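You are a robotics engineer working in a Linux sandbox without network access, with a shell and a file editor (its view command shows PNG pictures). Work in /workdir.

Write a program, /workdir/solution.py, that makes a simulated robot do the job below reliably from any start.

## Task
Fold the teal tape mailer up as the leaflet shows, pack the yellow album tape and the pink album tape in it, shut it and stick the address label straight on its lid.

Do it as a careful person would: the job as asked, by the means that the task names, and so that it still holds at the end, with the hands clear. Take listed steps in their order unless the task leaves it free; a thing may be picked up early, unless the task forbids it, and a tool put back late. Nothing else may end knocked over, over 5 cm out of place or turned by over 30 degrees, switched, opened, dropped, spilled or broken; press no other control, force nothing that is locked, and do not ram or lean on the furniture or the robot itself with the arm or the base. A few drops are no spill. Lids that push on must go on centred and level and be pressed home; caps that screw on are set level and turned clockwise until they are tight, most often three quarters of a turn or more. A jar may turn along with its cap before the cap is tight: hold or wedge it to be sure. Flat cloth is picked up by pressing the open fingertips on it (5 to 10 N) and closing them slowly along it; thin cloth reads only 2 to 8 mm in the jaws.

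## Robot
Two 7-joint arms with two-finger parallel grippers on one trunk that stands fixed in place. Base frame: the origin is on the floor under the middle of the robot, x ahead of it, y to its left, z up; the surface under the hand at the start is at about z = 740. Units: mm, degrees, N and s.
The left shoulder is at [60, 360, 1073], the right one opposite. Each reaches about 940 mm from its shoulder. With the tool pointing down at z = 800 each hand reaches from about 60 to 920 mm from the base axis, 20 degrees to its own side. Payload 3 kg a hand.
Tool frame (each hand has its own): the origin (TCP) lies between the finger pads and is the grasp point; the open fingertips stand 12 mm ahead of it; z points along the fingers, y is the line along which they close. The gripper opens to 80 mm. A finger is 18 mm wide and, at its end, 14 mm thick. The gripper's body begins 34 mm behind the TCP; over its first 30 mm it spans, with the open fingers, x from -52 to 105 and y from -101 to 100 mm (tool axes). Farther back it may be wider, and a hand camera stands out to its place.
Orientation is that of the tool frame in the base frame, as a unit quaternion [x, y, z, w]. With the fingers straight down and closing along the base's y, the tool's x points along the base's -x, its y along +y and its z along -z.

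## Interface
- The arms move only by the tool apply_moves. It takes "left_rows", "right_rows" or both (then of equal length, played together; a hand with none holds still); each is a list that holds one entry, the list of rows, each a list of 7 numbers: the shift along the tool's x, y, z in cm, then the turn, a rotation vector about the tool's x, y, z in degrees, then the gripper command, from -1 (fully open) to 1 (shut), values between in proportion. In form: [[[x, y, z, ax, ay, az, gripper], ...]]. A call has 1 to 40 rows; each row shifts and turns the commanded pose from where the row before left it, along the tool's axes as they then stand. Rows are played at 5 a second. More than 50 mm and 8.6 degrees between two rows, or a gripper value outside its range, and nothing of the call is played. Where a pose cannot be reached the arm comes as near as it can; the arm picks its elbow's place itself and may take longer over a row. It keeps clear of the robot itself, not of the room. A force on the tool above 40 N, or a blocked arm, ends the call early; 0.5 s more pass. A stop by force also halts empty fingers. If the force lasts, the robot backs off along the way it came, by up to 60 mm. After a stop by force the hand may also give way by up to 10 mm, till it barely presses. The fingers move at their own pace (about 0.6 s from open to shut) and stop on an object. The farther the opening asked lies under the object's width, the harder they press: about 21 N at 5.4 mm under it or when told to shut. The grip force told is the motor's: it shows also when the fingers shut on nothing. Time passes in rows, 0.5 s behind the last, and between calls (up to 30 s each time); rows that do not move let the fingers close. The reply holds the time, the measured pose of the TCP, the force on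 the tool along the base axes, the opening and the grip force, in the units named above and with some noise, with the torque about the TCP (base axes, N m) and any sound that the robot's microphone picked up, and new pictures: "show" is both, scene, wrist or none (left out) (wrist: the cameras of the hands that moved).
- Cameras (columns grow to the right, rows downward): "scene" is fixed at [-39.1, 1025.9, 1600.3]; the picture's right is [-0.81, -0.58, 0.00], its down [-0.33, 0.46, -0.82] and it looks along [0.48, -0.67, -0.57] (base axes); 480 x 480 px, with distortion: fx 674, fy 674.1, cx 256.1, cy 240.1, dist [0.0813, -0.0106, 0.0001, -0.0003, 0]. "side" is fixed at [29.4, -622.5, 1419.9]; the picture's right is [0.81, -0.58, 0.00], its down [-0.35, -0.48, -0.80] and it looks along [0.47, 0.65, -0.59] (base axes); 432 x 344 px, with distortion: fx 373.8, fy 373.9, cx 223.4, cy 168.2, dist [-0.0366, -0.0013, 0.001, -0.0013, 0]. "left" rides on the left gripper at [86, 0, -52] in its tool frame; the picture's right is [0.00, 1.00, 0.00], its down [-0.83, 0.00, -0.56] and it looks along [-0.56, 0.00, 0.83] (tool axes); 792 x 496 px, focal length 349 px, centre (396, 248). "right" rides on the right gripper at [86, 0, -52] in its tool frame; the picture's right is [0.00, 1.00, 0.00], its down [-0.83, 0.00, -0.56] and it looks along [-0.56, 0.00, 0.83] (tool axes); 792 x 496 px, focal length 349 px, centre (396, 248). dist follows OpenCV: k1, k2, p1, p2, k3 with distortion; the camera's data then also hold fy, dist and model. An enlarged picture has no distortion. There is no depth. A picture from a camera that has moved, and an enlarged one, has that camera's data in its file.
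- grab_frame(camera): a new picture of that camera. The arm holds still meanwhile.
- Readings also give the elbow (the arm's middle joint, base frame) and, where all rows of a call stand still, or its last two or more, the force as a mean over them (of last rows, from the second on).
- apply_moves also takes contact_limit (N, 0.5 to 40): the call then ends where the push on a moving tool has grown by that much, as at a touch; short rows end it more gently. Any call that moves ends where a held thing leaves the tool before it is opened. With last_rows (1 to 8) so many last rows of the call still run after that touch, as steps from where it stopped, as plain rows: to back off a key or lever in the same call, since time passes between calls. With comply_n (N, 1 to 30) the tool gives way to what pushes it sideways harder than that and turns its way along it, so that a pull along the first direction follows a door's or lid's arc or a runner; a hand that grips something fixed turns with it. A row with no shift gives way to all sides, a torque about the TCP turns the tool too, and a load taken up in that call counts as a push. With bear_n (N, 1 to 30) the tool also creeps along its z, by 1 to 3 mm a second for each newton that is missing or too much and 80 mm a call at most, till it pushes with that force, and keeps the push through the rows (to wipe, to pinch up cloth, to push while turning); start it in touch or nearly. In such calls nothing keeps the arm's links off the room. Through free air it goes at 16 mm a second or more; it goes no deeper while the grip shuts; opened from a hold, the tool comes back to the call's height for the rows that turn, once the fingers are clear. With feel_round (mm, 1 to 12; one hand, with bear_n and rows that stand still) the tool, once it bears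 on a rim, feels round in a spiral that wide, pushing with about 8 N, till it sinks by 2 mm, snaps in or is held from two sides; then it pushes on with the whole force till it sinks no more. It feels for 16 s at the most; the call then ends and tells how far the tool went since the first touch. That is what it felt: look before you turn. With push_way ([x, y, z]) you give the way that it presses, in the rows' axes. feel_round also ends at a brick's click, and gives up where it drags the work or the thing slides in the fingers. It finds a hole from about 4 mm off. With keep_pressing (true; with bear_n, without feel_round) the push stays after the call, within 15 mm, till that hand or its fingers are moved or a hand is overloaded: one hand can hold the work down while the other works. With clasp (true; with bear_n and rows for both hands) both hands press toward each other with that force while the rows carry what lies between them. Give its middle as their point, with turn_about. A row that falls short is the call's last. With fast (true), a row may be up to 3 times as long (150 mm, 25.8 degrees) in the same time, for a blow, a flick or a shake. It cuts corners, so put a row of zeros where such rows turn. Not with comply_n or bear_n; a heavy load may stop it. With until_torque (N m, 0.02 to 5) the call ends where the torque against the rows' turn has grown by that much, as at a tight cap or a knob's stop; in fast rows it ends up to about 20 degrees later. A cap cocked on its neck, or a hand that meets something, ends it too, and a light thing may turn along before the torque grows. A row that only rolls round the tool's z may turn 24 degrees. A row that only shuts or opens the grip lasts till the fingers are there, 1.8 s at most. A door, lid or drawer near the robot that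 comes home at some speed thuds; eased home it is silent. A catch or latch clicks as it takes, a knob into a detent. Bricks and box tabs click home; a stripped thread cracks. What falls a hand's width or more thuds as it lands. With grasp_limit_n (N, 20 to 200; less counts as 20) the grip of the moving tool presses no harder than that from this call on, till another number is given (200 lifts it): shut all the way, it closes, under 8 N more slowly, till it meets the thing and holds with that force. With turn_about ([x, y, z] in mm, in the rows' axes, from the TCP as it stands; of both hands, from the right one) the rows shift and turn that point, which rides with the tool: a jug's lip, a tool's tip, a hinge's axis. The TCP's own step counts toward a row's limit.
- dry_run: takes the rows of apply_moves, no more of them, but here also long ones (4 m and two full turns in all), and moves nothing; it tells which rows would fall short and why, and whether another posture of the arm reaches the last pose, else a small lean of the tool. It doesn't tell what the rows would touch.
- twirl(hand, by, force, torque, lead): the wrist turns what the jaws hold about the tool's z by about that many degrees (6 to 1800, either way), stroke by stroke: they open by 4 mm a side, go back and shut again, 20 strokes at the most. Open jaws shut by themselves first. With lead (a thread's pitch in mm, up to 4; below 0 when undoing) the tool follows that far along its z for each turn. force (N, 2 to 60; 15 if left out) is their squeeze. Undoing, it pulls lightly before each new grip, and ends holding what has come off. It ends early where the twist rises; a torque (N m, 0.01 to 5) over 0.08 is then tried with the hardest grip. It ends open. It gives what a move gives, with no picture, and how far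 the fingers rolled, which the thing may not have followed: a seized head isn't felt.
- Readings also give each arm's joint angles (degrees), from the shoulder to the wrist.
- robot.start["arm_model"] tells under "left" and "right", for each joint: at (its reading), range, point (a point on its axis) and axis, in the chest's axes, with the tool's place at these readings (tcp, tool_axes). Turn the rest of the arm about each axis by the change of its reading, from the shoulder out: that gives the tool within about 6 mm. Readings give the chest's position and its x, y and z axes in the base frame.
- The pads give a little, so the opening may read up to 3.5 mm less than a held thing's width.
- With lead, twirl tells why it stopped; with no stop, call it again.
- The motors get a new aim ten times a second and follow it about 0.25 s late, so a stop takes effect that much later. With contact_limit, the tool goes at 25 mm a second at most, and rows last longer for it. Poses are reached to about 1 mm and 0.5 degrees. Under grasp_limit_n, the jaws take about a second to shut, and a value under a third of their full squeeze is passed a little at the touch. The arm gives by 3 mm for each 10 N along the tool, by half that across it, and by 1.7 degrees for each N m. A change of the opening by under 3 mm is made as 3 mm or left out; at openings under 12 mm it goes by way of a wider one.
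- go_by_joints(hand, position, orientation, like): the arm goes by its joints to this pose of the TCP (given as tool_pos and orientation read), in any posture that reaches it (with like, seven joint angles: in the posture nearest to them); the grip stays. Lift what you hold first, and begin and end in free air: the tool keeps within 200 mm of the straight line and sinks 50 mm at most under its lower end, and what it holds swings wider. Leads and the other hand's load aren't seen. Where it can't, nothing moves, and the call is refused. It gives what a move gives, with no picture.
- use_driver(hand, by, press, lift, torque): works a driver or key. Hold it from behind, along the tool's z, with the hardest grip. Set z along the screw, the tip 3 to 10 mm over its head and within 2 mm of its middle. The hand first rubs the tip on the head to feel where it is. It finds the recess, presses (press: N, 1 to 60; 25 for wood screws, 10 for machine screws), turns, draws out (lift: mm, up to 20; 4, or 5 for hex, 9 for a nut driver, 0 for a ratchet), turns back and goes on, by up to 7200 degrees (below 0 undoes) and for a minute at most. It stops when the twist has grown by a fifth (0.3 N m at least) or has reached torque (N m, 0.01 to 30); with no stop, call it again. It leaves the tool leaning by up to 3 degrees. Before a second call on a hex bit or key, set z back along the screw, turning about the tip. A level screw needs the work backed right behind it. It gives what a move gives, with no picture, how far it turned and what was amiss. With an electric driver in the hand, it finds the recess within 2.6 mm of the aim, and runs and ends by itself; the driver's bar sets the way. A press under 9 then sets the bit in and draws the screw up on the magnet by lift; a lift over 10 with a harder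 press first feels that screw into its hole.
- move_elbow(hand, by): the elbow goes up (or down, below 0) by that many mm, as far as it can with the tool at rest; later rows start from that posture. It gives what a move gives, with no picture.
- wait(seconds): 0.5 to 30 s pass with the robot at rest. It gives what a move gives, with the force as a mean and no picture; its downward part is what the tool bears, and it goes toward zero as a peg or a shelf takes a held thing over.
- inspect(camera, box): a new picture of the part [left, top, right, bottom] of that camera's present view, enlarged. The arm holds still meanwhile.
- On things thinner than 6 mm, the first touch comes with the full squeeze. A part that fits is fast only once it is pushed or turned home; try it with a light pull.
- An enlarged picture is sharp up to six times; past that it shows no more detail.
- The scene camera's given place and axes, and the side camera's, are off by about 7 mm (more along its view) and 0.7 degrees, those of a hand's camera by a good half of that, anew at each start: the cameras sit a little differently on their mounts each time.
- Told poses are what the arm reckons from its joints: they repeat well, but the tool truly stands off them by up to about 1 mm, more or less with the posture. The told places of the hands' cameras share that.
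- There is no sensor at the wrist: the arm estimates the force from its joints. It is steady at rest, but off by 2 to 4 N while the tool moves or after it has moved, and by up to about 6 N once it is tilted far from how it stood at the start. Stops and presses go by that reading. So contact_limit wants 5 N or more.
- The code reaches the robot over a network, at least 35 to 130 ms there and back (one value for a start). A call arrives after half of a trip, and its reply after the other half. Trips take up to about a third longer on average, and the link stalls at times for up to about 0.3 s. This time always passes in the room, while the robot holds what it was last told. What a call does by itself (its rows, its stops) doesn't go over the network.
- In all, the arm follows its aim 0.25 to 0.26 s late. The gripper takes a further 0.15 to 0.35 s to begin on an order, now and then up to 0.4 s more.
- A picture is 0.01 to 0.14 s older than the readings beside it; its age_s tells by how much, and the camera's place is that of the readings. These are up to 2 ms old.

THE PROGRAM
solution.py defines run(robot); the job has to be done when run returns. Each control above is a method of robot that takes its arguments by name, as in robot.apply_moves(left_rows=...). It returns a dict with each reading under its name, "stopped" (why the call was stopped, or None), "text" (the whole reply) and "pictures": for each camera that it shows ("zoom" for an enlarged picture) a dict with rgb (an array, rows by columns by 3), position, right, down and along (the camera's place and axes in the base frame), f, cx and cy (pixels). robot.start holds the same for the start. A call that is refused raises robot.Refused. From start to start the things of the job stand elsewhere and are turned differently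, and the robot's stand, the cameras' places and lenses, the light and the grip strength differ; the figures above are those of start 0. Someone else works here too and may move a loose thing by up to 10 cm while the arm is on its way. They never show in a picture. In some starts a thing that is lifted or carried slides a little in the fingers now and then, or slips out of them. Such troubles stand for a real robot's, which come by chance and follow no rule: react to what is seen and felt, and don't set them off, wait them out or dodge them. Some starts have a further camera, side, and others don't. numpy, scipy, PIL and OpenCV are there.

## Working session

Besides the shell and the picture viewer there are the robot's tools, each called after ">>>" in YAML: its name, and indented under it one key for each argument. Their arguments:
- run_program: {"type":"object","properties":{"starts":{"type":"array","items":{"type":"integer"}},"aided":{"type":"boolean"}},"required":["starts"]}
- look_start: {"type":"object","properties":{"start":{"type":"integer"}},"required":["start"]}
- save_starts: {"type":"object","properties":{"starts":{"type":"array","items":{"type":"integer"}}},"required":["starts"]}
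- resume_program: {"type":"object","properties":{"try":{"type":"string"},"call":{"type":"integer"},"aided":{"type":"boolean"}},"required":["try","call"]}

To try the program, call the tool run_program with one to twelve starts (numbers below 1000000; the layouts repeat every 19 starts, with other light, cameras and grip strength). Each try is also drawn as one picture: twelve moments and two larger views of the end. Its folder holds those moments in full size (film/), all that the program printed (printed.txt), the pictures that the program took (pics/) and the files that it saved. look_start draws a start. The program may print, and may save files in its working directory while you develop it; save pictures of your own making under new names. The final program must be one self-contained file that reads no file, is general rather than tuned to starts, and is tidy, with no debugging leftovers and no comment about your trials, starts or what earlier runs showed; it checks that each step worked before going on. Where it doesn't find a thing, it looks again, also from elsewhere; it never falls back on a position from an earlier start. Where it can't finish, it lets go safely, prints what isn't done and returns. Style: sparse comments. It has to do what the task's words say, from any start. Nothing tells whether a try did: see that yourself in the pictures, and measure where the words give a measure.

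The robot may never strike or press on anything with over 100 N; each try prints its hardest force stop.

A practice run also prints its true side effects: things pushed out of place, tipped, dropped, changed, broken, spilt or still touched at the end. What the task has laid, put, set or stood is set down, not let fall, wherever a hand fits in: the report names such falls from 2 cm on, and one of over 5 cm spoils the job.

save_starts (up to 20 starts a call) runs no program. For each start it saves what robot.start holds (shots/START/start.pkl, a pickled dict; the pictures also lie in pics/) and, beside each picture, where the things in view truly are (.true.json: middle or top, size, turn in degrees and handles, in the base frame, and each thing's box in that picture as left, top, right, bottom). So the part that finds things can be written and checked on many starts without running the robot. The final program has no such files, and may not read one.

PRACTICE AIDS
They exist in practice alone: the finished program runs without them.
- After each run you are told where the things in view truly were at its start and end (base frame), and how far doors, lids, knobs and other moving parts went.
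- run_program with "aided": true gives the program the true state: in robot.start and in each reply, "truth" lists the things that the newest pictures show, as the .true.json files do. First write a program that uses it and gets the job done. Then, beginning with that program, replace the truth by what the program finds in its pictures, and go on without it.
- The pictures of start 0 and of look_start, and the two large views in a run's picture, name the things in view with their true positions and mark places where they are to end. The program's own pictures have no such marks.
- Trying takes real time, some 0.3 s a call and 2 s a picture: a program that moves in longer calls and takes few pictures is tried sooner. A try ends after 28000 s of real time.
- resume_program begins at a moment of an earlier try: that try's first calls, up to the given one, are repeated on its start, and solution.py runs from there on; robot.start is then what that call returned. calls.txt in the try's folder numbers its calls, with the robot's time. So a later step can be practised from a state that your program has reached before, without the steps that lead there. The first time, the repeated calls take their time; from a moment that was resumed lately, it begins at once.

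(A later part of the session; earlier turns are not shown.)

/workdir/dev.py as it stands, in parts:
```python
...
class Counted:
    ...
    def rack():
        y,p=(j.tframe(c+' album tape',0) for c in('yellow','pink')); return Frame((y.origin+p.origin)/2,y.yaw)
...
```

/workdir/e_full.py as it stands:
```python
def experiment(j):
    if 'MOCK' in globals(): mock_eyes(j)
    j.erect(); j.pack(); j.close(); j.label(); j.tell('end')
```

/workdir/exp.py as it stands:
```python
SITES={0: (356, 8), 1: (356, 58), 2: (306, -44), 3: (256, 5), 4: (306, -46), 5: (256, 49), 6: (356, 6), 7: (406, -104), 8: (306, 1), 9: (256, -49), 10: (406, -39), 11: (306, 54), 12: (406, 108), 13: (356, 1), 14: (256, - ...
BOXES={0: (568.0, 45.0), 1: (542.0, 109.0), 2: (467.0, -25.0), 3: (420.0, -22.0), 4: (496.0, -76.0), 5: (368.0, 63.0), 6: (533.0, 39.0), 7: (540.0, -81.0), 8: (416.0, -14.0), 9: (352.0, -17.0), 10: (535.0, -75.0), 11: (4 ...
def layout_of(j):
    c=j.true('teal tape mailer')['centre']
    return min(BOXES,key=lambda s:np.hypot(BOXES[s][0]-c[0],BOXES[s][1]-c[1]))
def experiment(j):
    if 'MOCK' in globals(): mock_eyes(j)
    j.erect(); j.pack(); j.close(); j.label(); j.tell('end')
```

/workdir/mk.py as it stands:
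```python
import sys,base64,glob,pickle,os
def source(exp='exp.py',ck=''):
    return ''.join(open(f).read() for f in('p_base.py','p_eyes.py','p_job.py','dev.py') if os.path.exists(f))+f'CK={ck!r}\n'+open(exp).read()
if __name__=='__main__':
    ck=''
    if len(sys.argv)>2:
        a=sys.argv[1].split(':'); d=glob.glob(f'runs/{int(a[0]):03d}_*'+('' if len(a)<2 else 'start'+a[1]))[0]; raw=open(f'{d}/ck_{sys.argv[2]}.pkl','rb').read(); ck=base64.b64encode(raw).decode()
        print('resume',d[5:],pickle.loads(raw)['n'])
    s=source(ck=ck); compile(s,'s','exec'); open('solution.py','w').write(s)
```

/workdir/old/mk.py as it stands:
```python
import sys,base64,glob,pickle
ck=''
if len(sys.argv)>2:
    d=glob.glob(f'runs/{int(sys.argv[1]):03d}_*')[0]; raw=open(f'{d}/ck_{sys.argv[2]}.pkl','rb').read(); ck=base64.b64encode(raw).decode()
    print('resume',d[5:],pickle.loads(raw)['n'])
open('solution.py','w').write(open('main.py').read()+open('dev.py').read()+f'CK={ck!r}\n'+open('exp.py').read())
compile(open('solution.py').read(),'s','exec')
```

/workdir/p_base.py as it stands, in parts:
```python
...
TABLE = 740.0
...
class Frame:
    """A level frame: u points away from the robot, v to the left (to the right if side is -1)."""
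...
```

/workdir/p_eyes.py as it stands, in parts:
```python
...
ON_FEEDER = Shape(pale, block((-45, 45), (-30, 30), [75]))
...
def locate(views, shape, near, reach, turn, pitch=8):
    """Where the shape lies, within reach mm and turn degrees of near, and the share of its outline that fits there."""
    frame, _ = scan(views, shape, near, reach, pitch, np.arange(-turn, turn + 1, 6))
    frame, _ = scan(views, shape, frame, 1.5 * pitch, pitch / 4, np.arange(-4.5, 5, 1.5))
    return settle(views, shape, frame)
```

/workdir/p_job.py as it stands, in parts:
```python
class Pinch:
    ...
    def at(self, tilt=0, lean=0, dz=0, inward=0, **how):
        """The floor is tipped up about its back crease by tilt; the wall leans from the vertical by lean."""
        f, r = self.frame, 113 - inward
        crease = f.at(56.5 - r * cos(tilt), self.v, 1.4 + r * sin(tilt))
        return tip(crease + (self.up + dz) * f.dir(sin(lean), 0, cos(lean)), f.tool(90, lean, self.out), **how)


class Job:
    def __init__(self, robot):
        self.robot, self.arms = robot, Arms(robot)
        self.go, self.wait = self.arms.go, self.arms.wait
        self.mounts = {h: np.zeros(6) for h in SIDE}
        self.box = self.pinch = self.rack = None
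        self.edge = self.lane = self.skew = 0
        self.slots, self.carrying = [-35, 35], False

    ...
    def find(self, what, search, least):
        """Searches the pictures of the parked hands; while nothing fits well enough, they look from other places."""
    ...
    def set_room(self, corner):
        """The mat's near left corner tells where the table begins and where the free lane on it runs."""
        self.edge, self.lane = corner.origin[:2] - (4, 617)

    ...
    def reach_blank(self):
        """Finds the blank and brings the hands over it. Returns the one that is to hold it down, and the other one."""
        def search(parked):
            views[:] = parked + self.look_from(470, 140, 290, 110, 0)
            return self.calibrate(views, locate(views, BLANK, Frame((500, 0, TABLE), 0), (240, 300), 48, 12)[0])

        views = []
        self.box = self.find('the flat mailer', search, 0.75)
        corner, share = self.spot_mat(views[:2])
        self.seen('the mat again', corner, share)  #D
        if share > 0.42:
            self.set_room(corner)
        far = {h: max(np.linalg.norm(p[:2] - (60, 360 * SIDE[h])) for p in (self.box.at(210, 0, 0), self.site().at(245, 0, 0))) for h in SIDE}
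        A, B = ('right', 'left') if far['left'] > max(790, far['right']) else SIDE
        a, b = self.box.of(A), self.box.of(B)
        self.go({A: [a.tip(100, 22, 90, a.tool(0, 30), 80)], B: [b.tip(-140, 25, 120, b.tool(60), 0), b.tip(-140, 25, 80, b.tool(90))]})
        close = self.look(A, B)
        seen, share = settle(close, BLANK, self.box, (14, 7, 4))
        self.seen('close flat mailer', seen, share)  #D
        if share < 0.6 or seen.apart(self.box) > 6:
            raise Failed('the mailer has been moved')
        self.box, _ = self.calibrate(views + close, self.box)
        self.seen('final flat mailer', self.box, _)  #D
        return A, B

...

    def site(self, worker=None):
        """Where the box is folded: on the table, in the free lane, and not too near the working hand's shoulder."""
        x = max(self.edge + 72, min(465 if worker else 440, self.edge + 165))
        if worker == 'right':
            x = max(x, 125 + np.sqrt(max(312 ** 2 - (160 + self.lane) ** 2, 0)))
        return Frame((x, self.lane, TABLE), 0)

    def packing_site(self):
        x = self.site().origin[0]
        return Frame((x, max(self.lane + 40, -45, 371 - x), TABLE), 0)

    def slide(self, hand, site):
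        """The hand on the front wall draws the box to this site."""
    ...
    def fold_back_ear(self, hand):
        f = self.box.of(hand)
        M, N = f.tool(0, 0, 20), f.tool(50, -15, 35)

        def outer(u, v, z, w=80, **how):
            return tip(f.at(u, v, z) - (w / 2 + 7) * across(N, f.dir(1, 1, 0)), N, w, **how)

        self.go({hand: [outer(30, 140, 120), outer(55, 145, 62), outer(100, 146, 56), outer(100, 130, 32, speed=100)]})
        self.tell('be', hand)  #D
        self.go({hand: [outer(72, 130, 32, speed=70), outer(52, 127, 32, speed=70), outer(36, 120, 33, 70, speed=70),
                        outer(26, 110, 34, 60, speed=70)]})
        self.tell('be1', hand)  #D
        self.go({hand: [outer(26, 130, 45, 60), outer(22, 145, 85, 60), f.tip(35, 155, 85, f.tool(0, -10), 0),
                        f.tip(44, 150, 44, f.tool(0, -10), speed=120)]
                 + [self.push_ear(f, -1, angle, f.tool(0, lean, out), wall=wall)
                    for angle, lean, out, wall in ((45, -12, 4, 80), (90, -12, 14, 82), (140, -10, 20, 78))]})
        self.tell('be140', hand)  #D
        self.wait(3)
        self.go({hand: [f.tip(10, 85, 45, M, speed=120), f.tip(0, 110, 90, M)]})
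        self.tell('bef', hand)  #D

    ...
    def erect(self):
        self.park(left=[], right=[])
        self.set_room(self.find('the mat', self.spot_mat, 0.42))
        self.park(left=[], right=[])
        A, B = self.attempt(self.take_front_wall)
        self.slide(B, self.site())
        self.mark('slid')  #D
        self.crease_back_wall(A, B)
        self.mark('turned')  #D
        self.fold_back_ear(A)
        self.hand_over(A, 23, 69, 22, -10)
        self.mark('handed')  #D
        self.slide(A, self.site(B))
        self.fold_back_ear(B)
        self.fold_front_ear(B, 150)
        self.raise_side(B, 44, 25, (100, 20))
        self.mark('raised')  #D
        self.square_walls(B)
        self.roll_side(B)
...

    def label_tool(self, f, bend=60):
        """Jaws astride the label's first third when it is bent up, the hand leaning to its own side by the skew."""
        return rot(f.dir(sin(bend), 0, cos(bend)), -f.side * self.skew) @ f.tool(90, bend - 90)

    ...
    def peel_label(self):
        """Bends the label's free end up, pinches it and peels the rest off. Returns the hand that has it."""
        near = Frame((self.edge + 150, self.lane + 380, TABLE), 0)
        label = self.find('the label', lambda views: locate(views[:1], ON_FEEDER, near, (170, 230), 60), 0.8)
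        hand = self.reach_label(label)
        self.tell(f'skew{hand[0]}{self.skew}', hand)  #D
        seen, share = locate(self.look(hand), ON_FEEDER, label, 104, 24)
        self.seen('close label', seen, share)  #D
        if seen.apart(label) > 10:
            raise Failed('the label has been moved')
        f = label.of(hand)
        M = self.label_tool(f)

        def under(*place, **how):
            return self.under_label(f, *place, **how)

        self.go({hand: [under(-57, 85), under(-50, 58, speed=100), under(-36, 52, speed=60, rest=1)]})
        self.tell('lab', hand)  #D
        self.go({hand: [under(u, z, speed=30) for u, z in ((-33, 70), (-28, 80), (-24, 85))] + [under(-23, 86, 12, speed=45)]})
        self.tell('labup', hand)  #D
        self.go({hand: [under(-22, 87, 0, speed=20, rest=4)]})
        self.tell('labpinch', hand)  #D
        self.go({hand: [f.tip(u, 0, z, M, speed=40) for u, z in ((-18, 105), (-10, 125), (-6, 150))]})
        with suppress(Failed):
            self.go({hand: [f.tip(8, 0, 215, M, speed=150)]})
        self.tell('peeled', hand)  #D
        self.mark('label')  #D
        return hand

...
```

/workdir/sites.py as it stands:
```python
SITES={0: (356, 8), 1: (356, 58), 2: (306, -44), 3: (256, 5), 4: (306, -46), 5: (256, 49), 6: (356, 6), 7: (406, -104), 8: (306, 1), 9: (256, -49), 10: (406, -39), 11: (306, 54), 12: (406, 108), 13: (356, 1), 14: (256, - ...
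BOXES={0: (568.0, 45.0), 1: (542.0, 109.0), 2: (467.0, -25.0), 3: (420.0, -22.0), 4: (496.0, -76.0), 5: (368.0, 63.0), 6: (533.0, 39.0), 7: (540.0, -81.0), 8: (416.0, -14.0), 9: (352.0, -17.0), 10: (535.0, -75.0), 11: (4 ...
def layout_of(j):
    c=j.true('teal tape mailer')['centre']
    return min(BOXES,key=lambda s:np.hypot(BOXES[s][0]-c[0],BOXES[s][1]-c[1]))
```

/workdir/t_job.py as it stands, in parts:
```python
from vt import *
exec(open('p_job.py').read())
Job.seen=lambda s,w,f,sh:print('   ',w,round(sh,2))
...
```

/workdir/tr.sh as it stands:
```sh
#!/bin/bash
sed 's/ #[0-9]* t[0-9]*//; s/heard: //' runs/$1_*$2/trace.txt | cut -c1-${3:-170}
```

```bash
cd /workdir && cp p_job.py old/p_job_088.py && python3 - <<'EOF'
s=open('p_job.py').read()
s=s.replace("outer(55, 145, 62), outer(100, 146, 56), outer(100, 130, 32, speed=100)","outer(55, 143, 72), outer(102, 143, 66), outer(104, 130, 46, speed=100),\n                        outer(100, 130, 32, speed=100)")
open('p_job.py','w').write(s)
EOF
ONLY="be be1 be140 fe'" LIM=22 python3 mock.py exp.py 5 9 4 15 | cut -c1-260; sed -n 120,135p mock.py
```

```text
be | tableL cam [5:13 9:13 4:13 15:13]; L:labelfe cam [5:5 9:21]; L:mailer body [5:15]; L:labelfe l5p [15:7]
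be1 | L:labelfe cam [5:18]; tableL cam [5:13 9:13 4:13 15:13]; L:labelfe l5p [15:3]
be140 | L:labelfe cam [5:4]; L:labelfe l5p [15:14]
be' | tableR cam [5:12 9:13 4:13 15:13]; R:yellowa l5p [5:14]; R:pinkalb l5p [5:9]; R j4 [15:21]; R:picksup body [15]
be1' | R:yellowa l5p [5:17]; R:pinkalb l5p [5:8]; tableR cam [5:13 9:13 4:13 15:13]; R:picksup body [15:2]
        for l,t,out in p.starmap(go,[(l,src,lim) for l in L]):
            for (tag,k),(v,what) in out.items():
                if not only or tag.strip("'") in only: A.setdefault(tag,{}).setdefault((k,what),[]).append(f'{l}:{v:.0f}' if v else str(l))
    for tag,d in A.items():
        print((tag+' | '+'; '.join(f"{k.replace(' ','')} {w} [{' '.join(v) if len(v)<9 else str(len(v))+'x '+v[0]}]" for (k,w),v in d.items()))[:330])
```

```bash
cd /workdir && python3 - <<'EOF'
s=open('p_job.py').read()
old=s[s.index("    def site(self"):s.index("    def packing_site")]
new='''    def site(self, worker=None):
        """Where the box is folded: in the free lane, not too near the working hand's shoulder or the things on its side."""
        x, y = max(self.edge + 72, min(465 if worker else 440, self.edge + 165)), self.lane
        if worker == 'left':
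            y = np.clip(self.feeder.at(38, 0, 0)[1] - 327, y - 15, y)
        if worker == 'right':
            y = np.clip(self.rack.origin[1] + 350, y, y + 12)
            x = max(x, 125 + np.sqrt(max(312 ** 2 - (160 + y) ** 2, 0)))
        return Frame((x, y, TABLE), 0)

'''
s=s.replace(old,new)
s=s.replace("""        self.mark('turned')  #D
        self.fold_back_ear(A)""","""        self.mark('turned')  #D
        self.slide(B, self.site(A))
        self.fold_back_ear(A)""")
s=s.replace("self.box = self.pinch = self.rack = None","self.box = self.pinch = self.rack = self.feeder = None")
s=s.replace("""        if share > 0.42:
            self.set_room(corner)
        far =""","""        if share > 0.42:
            self.set_room(corner)
        self.rack = self.find('the holder with the tapes', self.spot_rack, 0.7)
        self.feeder = self.find('the label', self.spot_label, 0.8)
        far =""")
s=s.replace("""        near = Frame((self.edge + 150, self.lane + 380, TABLE), 0)
        label = self.find('the label', lambda views: locate(views[:1], ON_FEEDER, near, (170, 230), 60), 0.8)
""","""        label = self.find('the label', self.spot_label, 0.8)
""")
s=s.replace("""    def label_tool(self""","""    def spot_label(self, views):
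        return locate(views[:1], ON_FEEDER, Frame((self.edge + 150, self.lane + 380, TABLE), 0), (170, 230), 60)

    def label_tool(self""")
open('p_job.py','w').write(s)
EOF
LIM=16 python3 mock.py exp.py | grep "labelfe\|yellow\|pink\|tapehol\|mailer\|pick\|mailsup" | sed 's/ *table[LR] [a-z]* \[[^]]*\];*//g; s/ *arms [-a-z0-9]* \[[^]]*\];*//g; s/ *[LR] j[0-9] \[[^]]*\];*//g' | grep -v "^tape\|^in\|^lab\|^take\|^w" | cut -c1-260
```

```text
hold | L:mailer body [0:13 15:13]
slid | L:mailer body [0:15];
be | L:mailer body [8:14]; L:labelfe l5p [15:7]
be1 | L:labelfe l5p [15:3]
be' | R:yellowa l5p [5:13]; R:pinkalb l5p [5:10 16:8]; R:picksup body [15]
be1' | R:yellowa l5p [5:16]; R:pinkalb l5p [5:8 16:9]; R:picksup body [15:2]
T138 | R:pickup l6 [11x 2:8]
tilt' | R:pickup l6 [11x 2:16]
turned | R:pickup l6 [3:16 5:14 16:14]; nearR  [15:-4]
hanging | Jl:labelfe f+ [3:8]
slid''''' | L:labelfe cam [5:14]
off | R:pickup body [7:3]
lid | L:mailer l6 [15:13]
be140 | L:labelfe l5p [15:14]
end | Jr:pickup l6 [15]
```

```bash
cd /workdir && python3 - <<'EOF'
s=open('p_job.py').read()
s=s.replace("""            y = np.clip(self.rack.origin[1] + 350, y, y + 12)
""","")
s=s.replace("""        self.rack = self.find('the holder with the tapes', self.spot_rack, 0.7)
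        self.feeder""","""        self.feeder""")
s=s.replace("in the free lane, not too near the working hand's shoulder or the things on its side.","in the free lane, not too near the label feeder or the working hand's shoulder.")
open('p_job.py','w').write(s)
EOF
grep -h "left the tool\|not in the\|slip" runs/08[2-9]*/trace.txt | cut -c1-140; ./tr.sh 083 58 230 | sed -n '/ck tray/,$p' | head -20; ./tr.sh 086 89 230 | sed -n '/ck tray/,/ck packed/p' | sed 's/ [lr][iw][wt]=[0-9]*//g' | head -30
```

```text
  ! 99 stopped in row 12 (right hand): the held thing left the tool; the commanded pose is now th
  ! 144 stopped in row 5 (left hand): the held thing left the tool; the commanded pose is now the 
again: the front wall is not in the left hand #26 t52 L(-61,60,90.2) F(-0,1,-1) w0.0 R(101,-24,6.7) F(-0,-3,17) w79.9 box(-1,-0,2) y0 t0
  ! 121 stopped in row 5 (right hand): the held thing left the tool; the commanded pose is now the
again: the tape is not in the right hand #122 t283 L(-51,195,325.0) F(0,-0,-2) w79.9 R(84,-389,150.6) F(0,0,-1) w0.0 box(-2,-2,1) y0 t0 lwt=
  ! 138 stopped in row 3 (right hand): the held thing left the tool; the commanded pose is now the
[ck tray #90]
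  > the mailer 0.63 (438,95,0) err(-1.7,0.6,0.4)
  > the holder with the tapes 1.00 (529,-315,-42) err(-1.8,-1.3,0.2)
  > close tapes 0.80 (530,-314,-42) err(-1.8,0.5,0.3)
tape R(66,-435,63.7) F(1,-0,0) w16.6 box(2,-1,1) y-0 t0
  ! 99 stopped in row 12 (right hand): the held thing left the tool; the commanded pose is now th
  > follow mailer 0.53 (438,94,0) err(-1.6,-0.2,0.3)
fail L(-42,195,324.8) F(-0,1,-1) w79.8 R(-52,0,143.3) F(-0,-1,-1) w0.0 box(2,-1,1) y-0 t0 lid=-6 liw=96 lwt=83 riw=99 rlw=7 rwt=80
  ! 103 stopped in row 3 (right hand): the force on the tool changed by as much as was asked; the 
[ck tray #95]
  > the mailer 0.62 (442,42,-0) err(0.7,2.2,-0.3)
  > the holder with the tapes 1.00 (569,-382,19) err(1.4,1.6,0.7)
  > close tapes 1.15 0.96 (568,-381,19) err(1.1,2.1,0.6)
tape R(140,-455,63.7) F(-0,1,0) w16.7 box(-1,-2,1) y0 t0
  > follow mailer 0.47 (441,41,-1) err(-0.1,1.1,-0.5)
in R(10,1,55.3) F(-2,2,-1) w16.7 box(0,-2,2) y0 t0 lid=-2 ~Y(24,-2,37)y90t54
out R(-45,-275,325.0) F(-1,-1,1) w79.6 box(1,-2,1) y0 t0 lid=-2 ~Y(3,-2,11)y90t0
  > tape in -0.04
  > the mailer 0.62 (445,42,-0) err(1.7,2.1,-0.4)
  > the holder with the tapes 1.00 (569,-382,19)
  > close tapes 1.15 1.00 (569,-382,19)
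tape R(116,-390,64.4) F(-0,1,0) w16.7 box(-2,-2,1) y0 t0 ~Y(0,-2,11)y90t0
  ! 121 stopped in row 5 (right hand): the held thing left the tool; the commanded pose is now the
again: the tape is not in the right hand L(-51,195,325.0) F(0,-0,-2) w79.9 R(84,-389,150.6) F(0,0,-1) w0.0 box(-2,-2,1) y0 t0 ~Y(0,-2,11)y90t0
  > the holder with the tapes 1.00 (568,-382,19)
  > close tapes 1.14 1.00 (567,-382,19)
tape R(114,-390,64.7) F(-0,-1,1) w16.7 box(-2,-2,1) y0 t0 ~Y(0,-2,11)y90t0
  > follow mailer 0.40 (444,41,-1) err(0.9,0.9,-0.6)
in R(-4,-1,67.3) F(-1,2,-3) w16.7 box(-2,-2,1) y0 t0 lid=-2 ~P(11,-2,52)y89t46 ~Y(0,-2,11)y90t0
out R(-48,-274,325.2) F(-0,-0,1) w79.9 box(-2,-2,1) y0 t0 lid=-2 ~P(-3,-4,28)y90t0 ~Y(1,-1,11)y90t0
  > tape in -0.10
[ck packed #142]
```

```bash
cd /workdir && cat sites.py e_full.py > exp.py && python3 mock.py exp.py 5 15 | cut -c1-150 | head -12; python3 mk.py
```

```text
tray | R:lid body [5:8 15:8]
in | R:lid body [5 15]
out | R:lid body [5 15]
wing | R j2 [5:7]
wing' | L j2 [5:6]
skew | r0  [5 15]
turned | nearR  [15:-4]
be | L:labelfe l5p [15:7]
be1 | L:labelfe l5p [15:3]
be' | R:picksup body [15]
be1' | R:picksup body [15:2]
slid'' | nearR  [15:4]
```

>>> run_program:
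  starts: [114,116,118,119,121,123,126,127,128,129,130,132]
  aided: true

```text
start 114: the program ran to its end; ended at 306 s after 132 calls; force stops 0; side effects: none; picture: runs/091_start114/film.png
truly, at the start (base frame, mm): teal tape mailer middle [568.0, 45.0, 741.0], turned -91.0 degrees; yellow album tape middle [468.0, -349.0, 783.0], turned -136.0 degrees; teal tape mailer inside top [572.0, 45.0, 743.0], turned -91.0 degrees; pink album tape middle [516.0, -400.0, 783.0], turned -136.0 degrees; address label middle [470.0, 382.0, 815.0], turned -85.0 degrees; teal tape mailer left wall top middle [572.0, 198.0, 741.0], turned to 0.0 degrees (shut 90.0, open 0.0); teal tape mailer left inner wall middle [573.0, 231.0, 741.0], turned to 0.0 degrees (shut 90.0, open 0.0); teal tape mailer left outer wall middle [571.0, 164.0, 741.0], turned to -0.0 degrees (shut 90.0, open 0.0); teal tape mailer left front ear middle [485.0, 156.0, 741.0], turned to -0.0 degrees (shut 90.0, open 0.0); teal tape mailer left back ear middle [657.0, 153.0, 741.0], turned to 0.0 degrees (shut 90.0, open 0.0); label feeder middle [508.0, 385.0, 777.0], turned -85.0 degrees; pickup leaflet middle [776.0, -370.0, 873.0], turned 90.0 degrees; teal tape mailer front wall middle [482.0, 47.0, 741.0], turned to 0.0 degrees (shut 90.0, open 0.0); teal tape mailer back wall middle [656.0, 43.0, 741.0], turned to -0.0 degrees (shut 90.0, open 0.0); teal tape mailer left lid wing middle [744.0, 140.0, 741.0], turned to 0.0 degrees (shut 90.0, open 0.0); mailer leaflet middle [766.0, 390.0, 873.0], turned -88.0 degrees
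truly, at the end (base frame, mm): teal tape mailer middle [441.0, 40.0, 741.0], turned -90.0 degrees; yellow album tape middle [448.0, 40.0, 751.0], turned -89.0 degrees; teal tape mailer inside top [445.0, 40.0, 743.0], turned -90.0 degrees; pink album tape middle [397.0, -129.0, 775.0], turned -95.0 degrees; address label middle [470.0, 382.0, 815.0], turned -85.0 degrees; teal tape mailer left lid wing middle [502.0, 140.0, 858.0], turned to -0.8 degrees (shut 90.0, open 0.0); teal tape mailer tuck flap middle [507.0, 40.0, 939.0], turned to 1.0 degrees (shut 90.0, open 0.0); teal tape mailer left wall top middle [441.0, 125.0, 803.0], turned to 85.2 degrees (shut 90.0, open 0.0); teal tape mailer right lid wing middle [500.0, -59.0, 858.0], turned to 4.1 degrees (shut 90.0, open 0.0); teal tape mailer lid middle [502.0, 40.0, 857.0], turned to -3.5 degrees (shut 90.0, open 0.0); teal tape mailer left outer wall middle [441.0, 129.0, 772.0], turned to 89.6 degrees (shut 90.0, open 0.0); teal tape mailer left front ear middle [409.0, 125.0, 771.0], turned to 89.5 degrees (shut 90.0, open 0.0); teal tape mailer left inner wall middle [441.0, 122.0, 773.0], turned to 94.1 degrees (shut 90.0, open 0.0); teal tape mailer left back ear middle [472.0, 125.0, 771.0], turned to 89.5 degrees (shut 90.0, open 0.0); teal tape mailer right wall top middle [441.0, -45.0, 803.0], turned to 80.2 degrees (shut 90.0, open 0.0); label feeder middle [508.0, 385.0, 777.0], turned -85.0 degrees
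truly, parts that move: teal tape mailer left wall top turns from 90 (shut) to 0 (open) degrees: 0 at the start, 0 to 99.1 on the way, 85.2 at the end; teal tape mailer left inner wall turns from 90 (shut) to 0 (open) degrees: 0 at the start, 0 to 114 on the way, 94.1 at the end; teal tape mailer left outer wall turns from 90 (shut) to 0 (open) degrees: -0 at the start, -0 to 90.4 on the way, 89.6 at the end; teal tape mailer left front ear turns from 90 (shut) to 0 (open) degrees: -0 at the start, -0.8 to 150.9 on the way, 89.5 at the end; teal tape mailer left back ear turns from 90 (shut) to 0 (open) degrees: 0 at the start, 0 to 132.9 on the way, 89.5 at the end; teal tape mailer front wall turns from 90 (shut) to 0 (open) degrees: 0 at the start, -31.7 to 92.4 on the way, 90.2 at the end; teal tape mailer back wall turns from 90 (shut) to 0 (open) degrees: -0 at the start, -0 to 136.4 on the way, 89.3 at the end; teal tape mailer left lid wing turns from 90 (shut) to 0 (open) degrees: 0 at the start, -6.8 to 1.2 on the way, -0.8 at the end
FAILED the tape is not in the right hand
fail t291 L(-47,196,324.9) F(1,-2,1) w79.8 R(-79,0,146.3) F(-1,-2,2) w0.0 box(-1,2,1) y0 t0 lid=-4 liw=94 lwt=85 riw=99 rwt=80 ~Y(6,2,11)y-89t180

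start 116: the program ran to its end; ended at 486 s after 216 calls; force stops 1, the hardest at 40 N; side effects: none; picture: runs/091_start116/film.png
truly, at the start (base frame, mm): teal tape mailer middle [467.0, -25.0, 741.0], turned -100.0 degrees; yellow album tape middle [525.0, -407.0, 783.0], turned 100.0 degrees; teal tape mailer inside top [471.0, -25.0, 743.0], turned -100.0 degrees; pink album tape middle [456.0, -419.0, 783.0], turned 100.0 degrees; address label middle [462.0, 330.0, 815.0], turned -60.0 degrees; teal tape mailer right inner wall middle [435.0, -208.0, 741.0], turned to 0.0 degrees (shut 90.0, open 0.0); tape holder middle [490.0, -413.0, 751.0], turned 100.0 degrees; teal tape mailer right wall top middle [441.0, -175.0, 741.0], turned to 0.0 degrees (shut 90.0, open 0.0); teal tape mailer left back ear middle [570.0, 69.0, 741.0], turned to 0.0 degrees (shut 90.0, open 0.0); teal tape mailer right outer wall middle [446.0, -142.0, 741.0], turned to -0.0 degrees (shut 90.0, open 0.0); teal tape mailer left lid wing middle [654.0, 44.0, 741.0], turned to 0.0 degrees (shut 90.0, open 0.0); mailer leaflet middle [711.0, 331.0, 873.0], turned -90.0 degrees; teal tape mailer right back ear middle [532.0, -148.0, 741.0], turned to 0.0 degrees (shut 90.0, open 0.0); teal tape mailer left wall top middle [493.0, 126.0, 741.0], turned to 0.0 degrees (shut 90.0, open 0.0); teal tape mailer left inner wall middle [498.0, 159.0, 741.0], turned to 0.0 degrees (shut 90.0, open 0.0); teal tape mailer left outer wall middle [487.0, 93.0, 741.0], turned to -0.0 degrees (shut 90.0, open 0.0)
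truly, at the end (base frame, mm): teal tape mailer middle [438.0, -42.0, 741.0], turned -90.0 degrees; yellow album tape middle [439.0, -41.0, 751.0], turned 91.0 degrees; teal tape mailer inside top [442.0, -42.0, 743.0], turned -90.0 degrees; pink album tape middle [455.0, -41.0, 768.0], turned 91.0 degrees; address label middle [439.0, -62.0, 802.0], turned -90.0 degrees; teal tape mailer left wall top middle [438.0, 43.0, 803.0], turned to 84.5 degrees (shut 90.0, open 0.0); teal tape mailer right wall top middle [439.0, -127.0, 803.0], turned to 88.6 degrees (shut 90.0, open 0.0); teal tape mailer left outer wall middle [438.0, 47.0, 772.0], turned to 89.6 degrees (shut 90.0, open 0.0); teal tape mailer left front ear middle [406.0, 43.0, 771.0], turned to 89.5 degrees (shut 90.0, open 0.0); teal tape mailer left lid wing middle [439.0, 32.0, 778.0], turned to 98.6 degrees (shut 90.0, open 0.0); teal tape mailer left inner wall middle [438.0, 39.0, 773.0], turned to 94.8 degrees (shut 90.0, open 0.0); teal tape mailer right outer wall middle [439.0, -130.0, 772.0], turned to 89.5 degrees (shut 90.0, open 0.0); teal tape mailer right front ear middle [407.0, -127.0, 771.0], turned to 89.5 degrees (shut 90.0, open 0.0); teal tape mailer left back ear middle [469.0, 43.0, 770.0], turned to 89.5 degrees (shut 90.0, open 0.0); teal tape mailer right lid wing middle [440.0, -117.0, 778.0], turned to 95.0 degrees (shut 90.0, open 0.0); teal tape mailer right inner wall middle [439.0, -123.0, 773.0], turned to 90.8 degrees (shut 90.0, open 0.0)
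truly, parts that move: teal tape mailer right inner wall turns from 90 (shut) to 0 (open) degrees: 0 at the start, 0 to 120.8 on the way, 90.8 at the end; teal tape mailer right wall top turns from 90 (shut) to 0 (open) degrees: 0 at the start, 0 to 88.8 on the way, 88.6 at the end; teal tape mailer left back ear turns from 90 (shut) to 0 (open) degrees: 0 at the start, -0.1 to 125.3 on the way, 89.5 at the end; teal tape mailer right outer wall turns from 90 (shut) to 0 (open) degrees: -0 at the start, -1.1 to 99.9 on the way, 89.5 at the end; teal tape mailer left lid wing turns from 90 (shut) to 0 (open) degrees: 0 at the start, -7.4 to 170.3 on the way, 98.6 at the end; teal tape mailer right back ear turns from 90 (shut) to 0 (open) degrees: 0 at the start, -0.2 to 132.5 on the way, 89.5 at the end; teal tape mailer left wall top turns from 90 (shut) to 0 (open) degrees: 0 at the start, 0 to 99 on the way, 84.5 at the end; teal tape mailer left inner wall turns from 90 (shut) to 0 (open) degrees: 0 at the start, 0 to 119.1 on the way, 94.8 at the end
end t486 box(2,1,1) y-0 t0 liw=95 llw=99 lwt=84 rlw=95 ~A(3,-19,62)y-90t2 ~P(19,2,28)y91t0 ~Y(3,2,11)y91t0

start 118: the program ran to its end; ended at 297 s after 123 calls; force stops 0; side effects: none; picture: runs/091_start118/film.png
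truly, at the start (base frame, mm): teal tape mailer middle [496.0, -76.0, 741.0], turned -85.0 degrees; yellow album tape middle [464.0, -345.0, 783.0], turned 172.0 degrees; teal tape mailer inside top [500.0, -75.0, 743.0], turned -85.0 degrees; pink album tape middle [454.0, -415.0, 783.0], turned 172.0 degrees; address label middle [415.0, 279.0, 815.0], turned -87.0 degrees; teal tape mailer left inner wall middle [480.0, 110.0, 741.0], turned to 0.0 degrees (shut 90.0, open 0.0); teal tape mailer left wall top middle [483.0, 77.0, 741.0], turned to 0.0 degrees (shut 90.0, open 0.0); teal tape mailer left outer wall middle [486.0, 43.0, 741.0], turned to -0.0 degrees (shut 90.0, open 0.0); teal tape mailer left back ear middle [572.0, 41.0, 741.0], turned to 0.0 degrees (shut 90.0, open 0.0); label feeder middle [453.0, 281.0, 777.0], turned -87.0 degrees; teal tape mailer left front ear middle [401.0, 27.0, 741.0], turned to -0.0 degrees (shut 90.0, open 0.0); teal tape mailer left lid wing middle [660.0, 38.0, 741.0], turned to 0.0 degrees (shut 90.0, open 0.0); tape holder middle [459.0, -380.0, 751.0], turned 172.0 degrees; teal tape mailer back wall middle [582.0, -69.0, 741.0], turned to -0.0 degrees (shut 90.0, open 0.0); power tube middle [535.0, -557.0, 794.0], turned -90.0 degrees; preamp tube middle [470.0, -557.0, 780.0], turned -90.0 degrees
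truly, at the end (base frame, mm): teal tape mailer middle [432.0, -5.0, 741.0], turned -90.0 degrees; yellow album tape middle [457.0, -262.0, 760.0], turned -131.0 degrees; teal tape mailer inside top [436.0, -5.0, 743.0], turned -90.0 degrees; pink album tape middle [454.0, -415.0, 783.0], turned 172.0 degrees; address label middle [415.0, 279.0, 815.0], turned -87.0 degrees; teal tape mailer left lid wing middle [498.0, 95.0, 857.0], turned to -1.4 degrees (shut 90.0, open 0.0); teal tape mailer tuck flap middle [509.0, -5.0, 938.0], turned to 1.0 degrees (shut 90.0, open 0.0); teal tape mailer left wall top middle [432.0, 80.0, 803.0], turned to 81.3 degrees (shut 90.0, open 0.0); teal tape mailer right lid wing middle [494.0, -104.0, 858.0], turned to 9.2 degrees (shut 90.0, open 0.0); teal tape mailer lid middle [498.0, -5.0, 857.0], turned to -7.8 degrees (shut 90.0, open 0.0); label feeder middle [453.0, 281.0, 777.0], turned -87.0 degrees; teal tape mailer left outer wall middle [432.0, 84.0, 772.0], turned to 89.6 degrees (shut 90.0, open 0.0); teal tape mailer left front ear middle [401.0, 80.0, 771.0], turned to 89.5 degrees (shut 90.0, open 0.0); teal tape mailer left inner wall middle [432.0, 77.0, 774.0], turned to 97.9 degrees (shut 90.0, open 0.0); teal tape mailer left back ear middle [464.0, 80.0, 771.0], turned to 89.5 degrees (shut 90.0, open 0.0); teal tape mailer right wall top middle [433.0, -90.0, 803.0], turned to 87.1 degrees (shut 90.0, open 0.0)
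truly, parts that move: teal tape mailer left inner wall turns from 90 (shut) to 0 (open) degrees: 0 at the start, 0 to 116.7 on the way, 97.9 at the end; teal tape mailer left wall top turns from 90 (shut) to 0 (open) degrees: 0 at the start, 0 to 98.9 on the way, 81.3 at the end; teal tape mailer left outer wall turns from 90 (shut) to 0 (open) degrees: -0 at the start, -0 to 90.4 on the way, 89.6 at the end; teal tape mailer left back ear turns from 90 (shut) to 0 (open) degrees: 0 at the start, 0 to 123.6 on the way, 89.5 at the end; teal tape mailer left front ear turns from 90 (shut) to 0 (open) degrees: -0 at the start, -2.2 to 151.5 on the way, 89.5 at the end; teal tape mailer left lid wing turns from 90 (shut) to 0 (open) degrees: 0 at the start, -6.7 to 0.2 on the way, -1.4 at the end; teal tape mailer back wall turns from 90 (shut) to 0 (open) degrees: -0 at the start, -0 to 136.1 on the way, 89.3 at the end; teal tape mailer right front ear turns from 90 (shut) to 0 (open) degrees: -0 at the start, -0 to 143.2 on the way, 89.5 at the end
FAILED the tape is not in the right hand
fail t285 L(-44,194,325.1) F(-0,-2,-1) w79.6 R(-52,-1,144.0) F(-1,-1,-0) w0.0 box(0,-1,1) y-0 t0 lid=-7 liw=98 lwt=81 riw=92 rlw=9 rwt=87

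start 119: the program ran to its end; ended at 497 s after 210 calls; force stops 0; side effects: none; picture: runs/091_start119/film.png
truly, at the start (base frame, mm): teal tape mailer middle [368.0, 63.0, 741.0], turned -91.0 degrees; yellow album tape middle [434.0, -268.0, 783.0], turned 147.0 degrees; teal tape mailer inside top [372.0, 63.0, 743.0], turned -91.0 degrees; pink album tape middle [395.0, -326.0, 783.0], turned 147.0 degrees; address label middle [355.0, 348.0, 815.0], turned -74.0 degrees; tape holder middle [415.0, -297.0, 751.0], turned 147.0 degrees; teal tape mailer right inner wall middle [364.0, -123.0, 741.0], turned to 0.0 degrees (shut 90.0, open 0.0); teal tape mailer right wall top middle [365.0, -90.0, 741.0], turned to 0.0 degrees (shut 90.0, open 0.0); teal tape mailer right back ear middle [451.0, -49.0, 741.0], turned to 0.0 degrees (shut 90.0, open 0.0); teal tape mailer left lid wing middle [544.0, 158.0, 741.0], turned to 0.0 degrees (shut 90.0, open 0.0); teal tape mailer left back ear middle [457.0, 171.0, 741.0], turned to 0.0 degrees (shut 90.0, open 0.0); teal tape mailer right outer wall middle [366.0, -56.0, 741.0], turned to -0.0 degrees (shut 90.0, open 0.0); label feeder middle [392.0, 358.0, 777.0], turned -74.0 degrees; teal tape mailer right lid wing middle [539.0, -41.0, 741.0], turned to 0.0 degrees (shut 90.0, open 0.0); mailer leaflet middle [633.0, 435.0, 873.0], turned -90.0 degrees; teal tape mailer left wall top middle [372.0, 216.0, 741.0], turned to 0.0 degrees (shut 90.0, open 0.0)
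truly, at the end (base frame, mm): teal tape mailer middle [420.0, 24.0, 741.0], turned -90.0 degrees; yellow album tape middle [429.0, 25.0, 751.0], turned 88.0 degrees; teal tape mailer inside top [424.0, 24.0, 743.0], turned -90.0 degrees; address label middle [422.0, 6.0, 802.0], turned -90.0 degrees; teal tape mailer right wall top middle [420.0, -61.0, 803.0], turned to 80.1 degrees (shut 90.0, open 0.0); label feeder middle [392.0, 358.0, 777.0], turned -74.0 degrees; teal tape mailer right outer wall middle [420.0, -64.0, 772.0], turned to 89.6 degrees (shut 90.0, open 0.0); teal tape mailer right lid wing middle [421.0, -50.0, 778.0], turned to 97.8 degrees (shut 90.0, open 0.0); teal tape mailer right inner wall middle [420.0, -57.0, 774.0], turned to 99.2 degrees (shut 90.0, open 0.0); teal tape mailer left wall top middle [419.0, 109.0, 803.0], turned to 85.9 degrees (shut 90.0, open 0.0); teal tape mailer right front ear middle [388.0, -61.0, 771.0], turned to 89.5 degrees (shut 90.0, open 0.0); teal tape mailer right back ear middle [451.0, -61.0, 770.0], turned to 89.5 degrees (shut 90.0, open 0.0); teal tape mailer lid middle [420.0, 24.0, 800.0], turned to 91.5 degrees (shut 90.0, open 0.0); tape holder middle [415.0, -297.0, 751.0], turned 147.0 degrees; teal tape mailer left outer wall middle [419.0, 113.0, 772.0], turned to 89.6 degrees (shut 90.0, open 0.0); teal tape mailer left front ear middle [387.0, 109.0, 771.0], turned to 89.5 degrees (shut 90.0, open 0.0)
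truly, parts that move: teal tape mailer right inner wall turns from 90 (shut) to 0 (open) degrees: 0 at the start, 0 to 119.4 on the way, 99.2 at the end; teal tape mailer right wall top turns from 90 (shut) to 0 (open) degrees: 0 at the start, 0 to 80.3 on the way, 80.1 at the end; teal tape mailer right back ear turns from 90 (shut) to 0 (open) degrees: 0 at the start, -0.1 to 134.2 on the way, 89.5 at the end; teal tape mailer left lid wing turns from 90 (shut) to 0 (open) degrees: 0 at the start, -7.7 to 172 on the way, 97.1 at the end; teal tape mailer left back ear turns from 90 (shut) to 0 (open) degrees: 0 at the start, 0 to 131.7 on the way, 89.5 at the end; teal tape mailer right outer wall turns from 90 (shut) to 0 (open) degrees: -0 at the start, -0.7 to 100.5 on the way, 89.6 at the end; teal tape mailer right lid wing turns from 90 (shut) to 0 (open) degrees: 0 at the start, 0 to 168.7 on the way, 97.8 at the end; teal tape mailer left wall top turns from 90 (shut) to 0 (open) degrees: 0 at the start, 0 to 99 on the way, 85.9 at the end
end t496 box(1,-1,1) y-0 t0 lid=92 lwt=86 riw=99 rlw=98 rwt=80 ~A(2,-19,62)y-90t2 ~P(13,1,28)y87t0 ~Y(10,-0,11)y88t0

start 121: the program ran to its end; ended at 499 s after 212 calls; force stops 0; side effects: none; picture: runs/091_start121/film.png
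truly, at the start (base frame, mm): teal tape mailer middle [540.0, -81.0, 741.0], turned -89.0 degrees; yellow album tape middle [592.0, -388.0, 783.0], turned 167.0 degrees; teal tape mailer inside top [544.0, -81.0, 743.0], turned -89.0 degrees; pink album tape middle [576.0, -456.0, 783.0], turned 167.0 degrees; address label middle [498.0, 280.0, 815.0], turned -104.0 degrees; teal tape mailer right inner wall middle [544.0, -267.0, 741.0], turned to 0.0 degrees (shut 90.0, open 0.0); teal tape mailer right wall top middle [543.0, -234.0, 741.0], turned to 0.0 degrees (shut 90.0, open 0.0); teal tape mailer left front ear middle [452.0, 27.0, 741.0], turned to -0.0 degrees (shut 90.0, open 0.0); tape holder middle [584.0, -422.0, 751.0], turned 167.0 degrees; teal tape mailer right outer wall middle [543.0, -200.0, 741.0], turned to -0.0 degrees (shut 90.0, open 0.0); teal tape mailer right front ear middle [457.0, -193.0, 741.0], turned to -0.0 degrees (shut 90.0, open 0.0); teal tape mailer left wall top middle [537.0, 72.0, 741.0], turned to 0.0 degrees (shut 90.0, open 0.0); teal tape mailer left outer wall middle [537.0, 38.0, 741.0], turned to -0.0 degrees (shut 90.0, open 0.0); teal tape mailer left inner wall middle [536.0, 105.0, 741.0], turned to 0.0 degrees (shut 90.0, open 0.0); teal tape mailer front wall middle [453.0, -83.0, 741.0], turned to 0.0 degrees (shut 90.0, open 0.0); teal tape mailer right back ear middle [628.0, -189.0, 741.0], turned to 0.0 degrees (shut 90.0, open 0.0)
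truly, at the end (base frame, mm): teal tape mailer middle [470.0, -42.0, 741.0], turned -90.0 degrees; yellow album tape middle [477.0, -43.0, 751.0], turned -93.0 degrees; teal tape mailer inside top [474.0, -42.0, 743.0], turned -90.0 degrees; pink album tape middle [486.0, -44.0, 768.0], turned -89.0 degrees; address label middle [473.0, -62.0, 802.0], turned -90.0 degrees; teal tape mailer left wall top middle [470.0, 43.0, 803.0], turned to 78.0 degrees (shut 90.0, open 0.0); teal tape mailer left front ear middle [438.0, 43.0, 771.0], turned to 89.5 degrees (shut 90.0, open 0.0); teal tape mailer left lid wing middle [471.0, 31.0, 778.0], turned to 98.7 degrees (shut 90.0, open 0.0); teal tape mailer left outer wall middle [470.0, 46.0, 772.0], turned to 89.7 degrees (shut 90.0, open 0.0); teal tape mailer left inner wall middle [470.0, 39.0, 774.0], turned to 101.2 degrees (shut 90.0, open 0.0); teal tape mailer lid middle [470.0, -42.0, 800.0], turned to 91.5 degrees (shut 90.0, open 0.0); teal tape mailer left back ear middle [501.0, 43.0, 770.0], turned to 89.5 degrees (shut 90.0, open 0.0); teal tape mailer right wall top middle [470.0, -127.0, 803.0], turned to 84.6 degrees (shut 90.0, open 0.0); teal tape mailer front wall middle [413.0, -42.0, 772.0], turned to 89.3 degrees (shut 90.0, open 0.0); teal tape mailer tuck flap middle [416.0, -42.0, 771.0], turned to 88.1 degrees (shut 90.0, open 0.0); label feeder middle [535.0, 271.0, 777.0], turned -104.0 degrees
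truly, parts that move: teal tape mailer right inner wall turns from 90 (shut) to 0 (open) degrees: 0 at the start, 0 to 118.1 on the way, 94.7 at the end; teal tape mailer right wall top turns from 90 (shut) to 0 (open) degrees: 0 at the start, 0 to 99.1 on the way, 84.6 at the end; teal tape mailer left front ear turns from 90 (shut) to 0 (open) degrees: -0 at the start, -0 to 144.4 on the way, 89.5 at the end; teal tape mailer right outer wall turns from 90 (shut) to 0 (open) degrees: -0 at the start, -0.1 to 90.4 on the way, 89.6 at the end; teal tape mailer right front ear turns from 90 (shut) to 0 (open) degrees: -0 at the start, -0.5 to 150.2 on the way, 89.5 at the end; teal tape mailer left wall top turns from 90 (shut) to 0 (open) degrees: 0 at the start, 0 to 79.9 on the way, 78 at the end; teal tape mailer left outer wall turns from 90 (shut) to 0 (open) degrees: -0 at the start, -0.6 to 100.8 on the way, 89.7 at the end; teal tape mailer left inner wall turns from 90 (shut) to 0 (open) degrees: 0 at the start, 0 to 119.7 on the way, 101.2 at the end
end t498 box(0,2,1) y-0 t0 lid=92 liw=101 llw=99 lwt=78 rwt=85 tuck=88 ~A(3,-18,62)y-90t2 ~P(16,-0,28)y-89t180 ~Y(7,1,11)y-93t180

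start 123: the program ran to its end; ended at 493 s after 210 calls; force stops 0; side effects: none; picture: runs/091_start123/film.png
truly, at the start (base frame, mm): teal tape mailer middle [352.0, -17.0, 741.0], turned -101.0 degrees; yellow album tape middle [461.0, -409.0, 783.0], turned 2.0 degrees; teal tape mailer inside top [355.0, -18.0, 743.0], turned -101.0 degrees; pink album tape middle [458.0, -339.0, 783.0], turned 2.0 degrees; address label middle [395.0, 273.0, 815.0], turned -90.0 degrees; tape holder middle [460.0, -374.0, 751.0], turned 2.0 degrees; mailer leaflet middle [635.0, 331.0, 873.0], turned -84.0 degrees; pickup leaflet middle [676.0, -420.0, 873.0], turned 90.0 degrees; power tube middle [485.0, -557.0, 794.0], turned -90.0 degrees; teal tape mailer left lid wing middle [541.0, 46.0, 741.0], turned to 0.0 degrees (shut 90.0, open 0.0); teal tape mailer right lid wing middle [502.0, -149.0, 741.0], turned to 0.0 degrees (shut 90.0, open 0.0); teal tape mailer right back ear middle [414.0, -142.0, 741.0], turned to 0.0 degrees (shut 90.0, open 0.0); preamp tube middle [420.0, -557.0, 780.0], turned -90.0 degrees; teal tape mailer right inner wall middle [315.0, -200.0, 741.0], turned to 0.0 degrees (shut 90.0, open 0.0); teal tape mailer right wall top middle [321.0, -167.0, 741.0], turned to 0.0 degrees (shut 90.0, open 0.0); teal tape mailer left back ear middle [457.0, 74.0, 741.0], turned to 0.0 degrees (shut 90.0, open 0.0)
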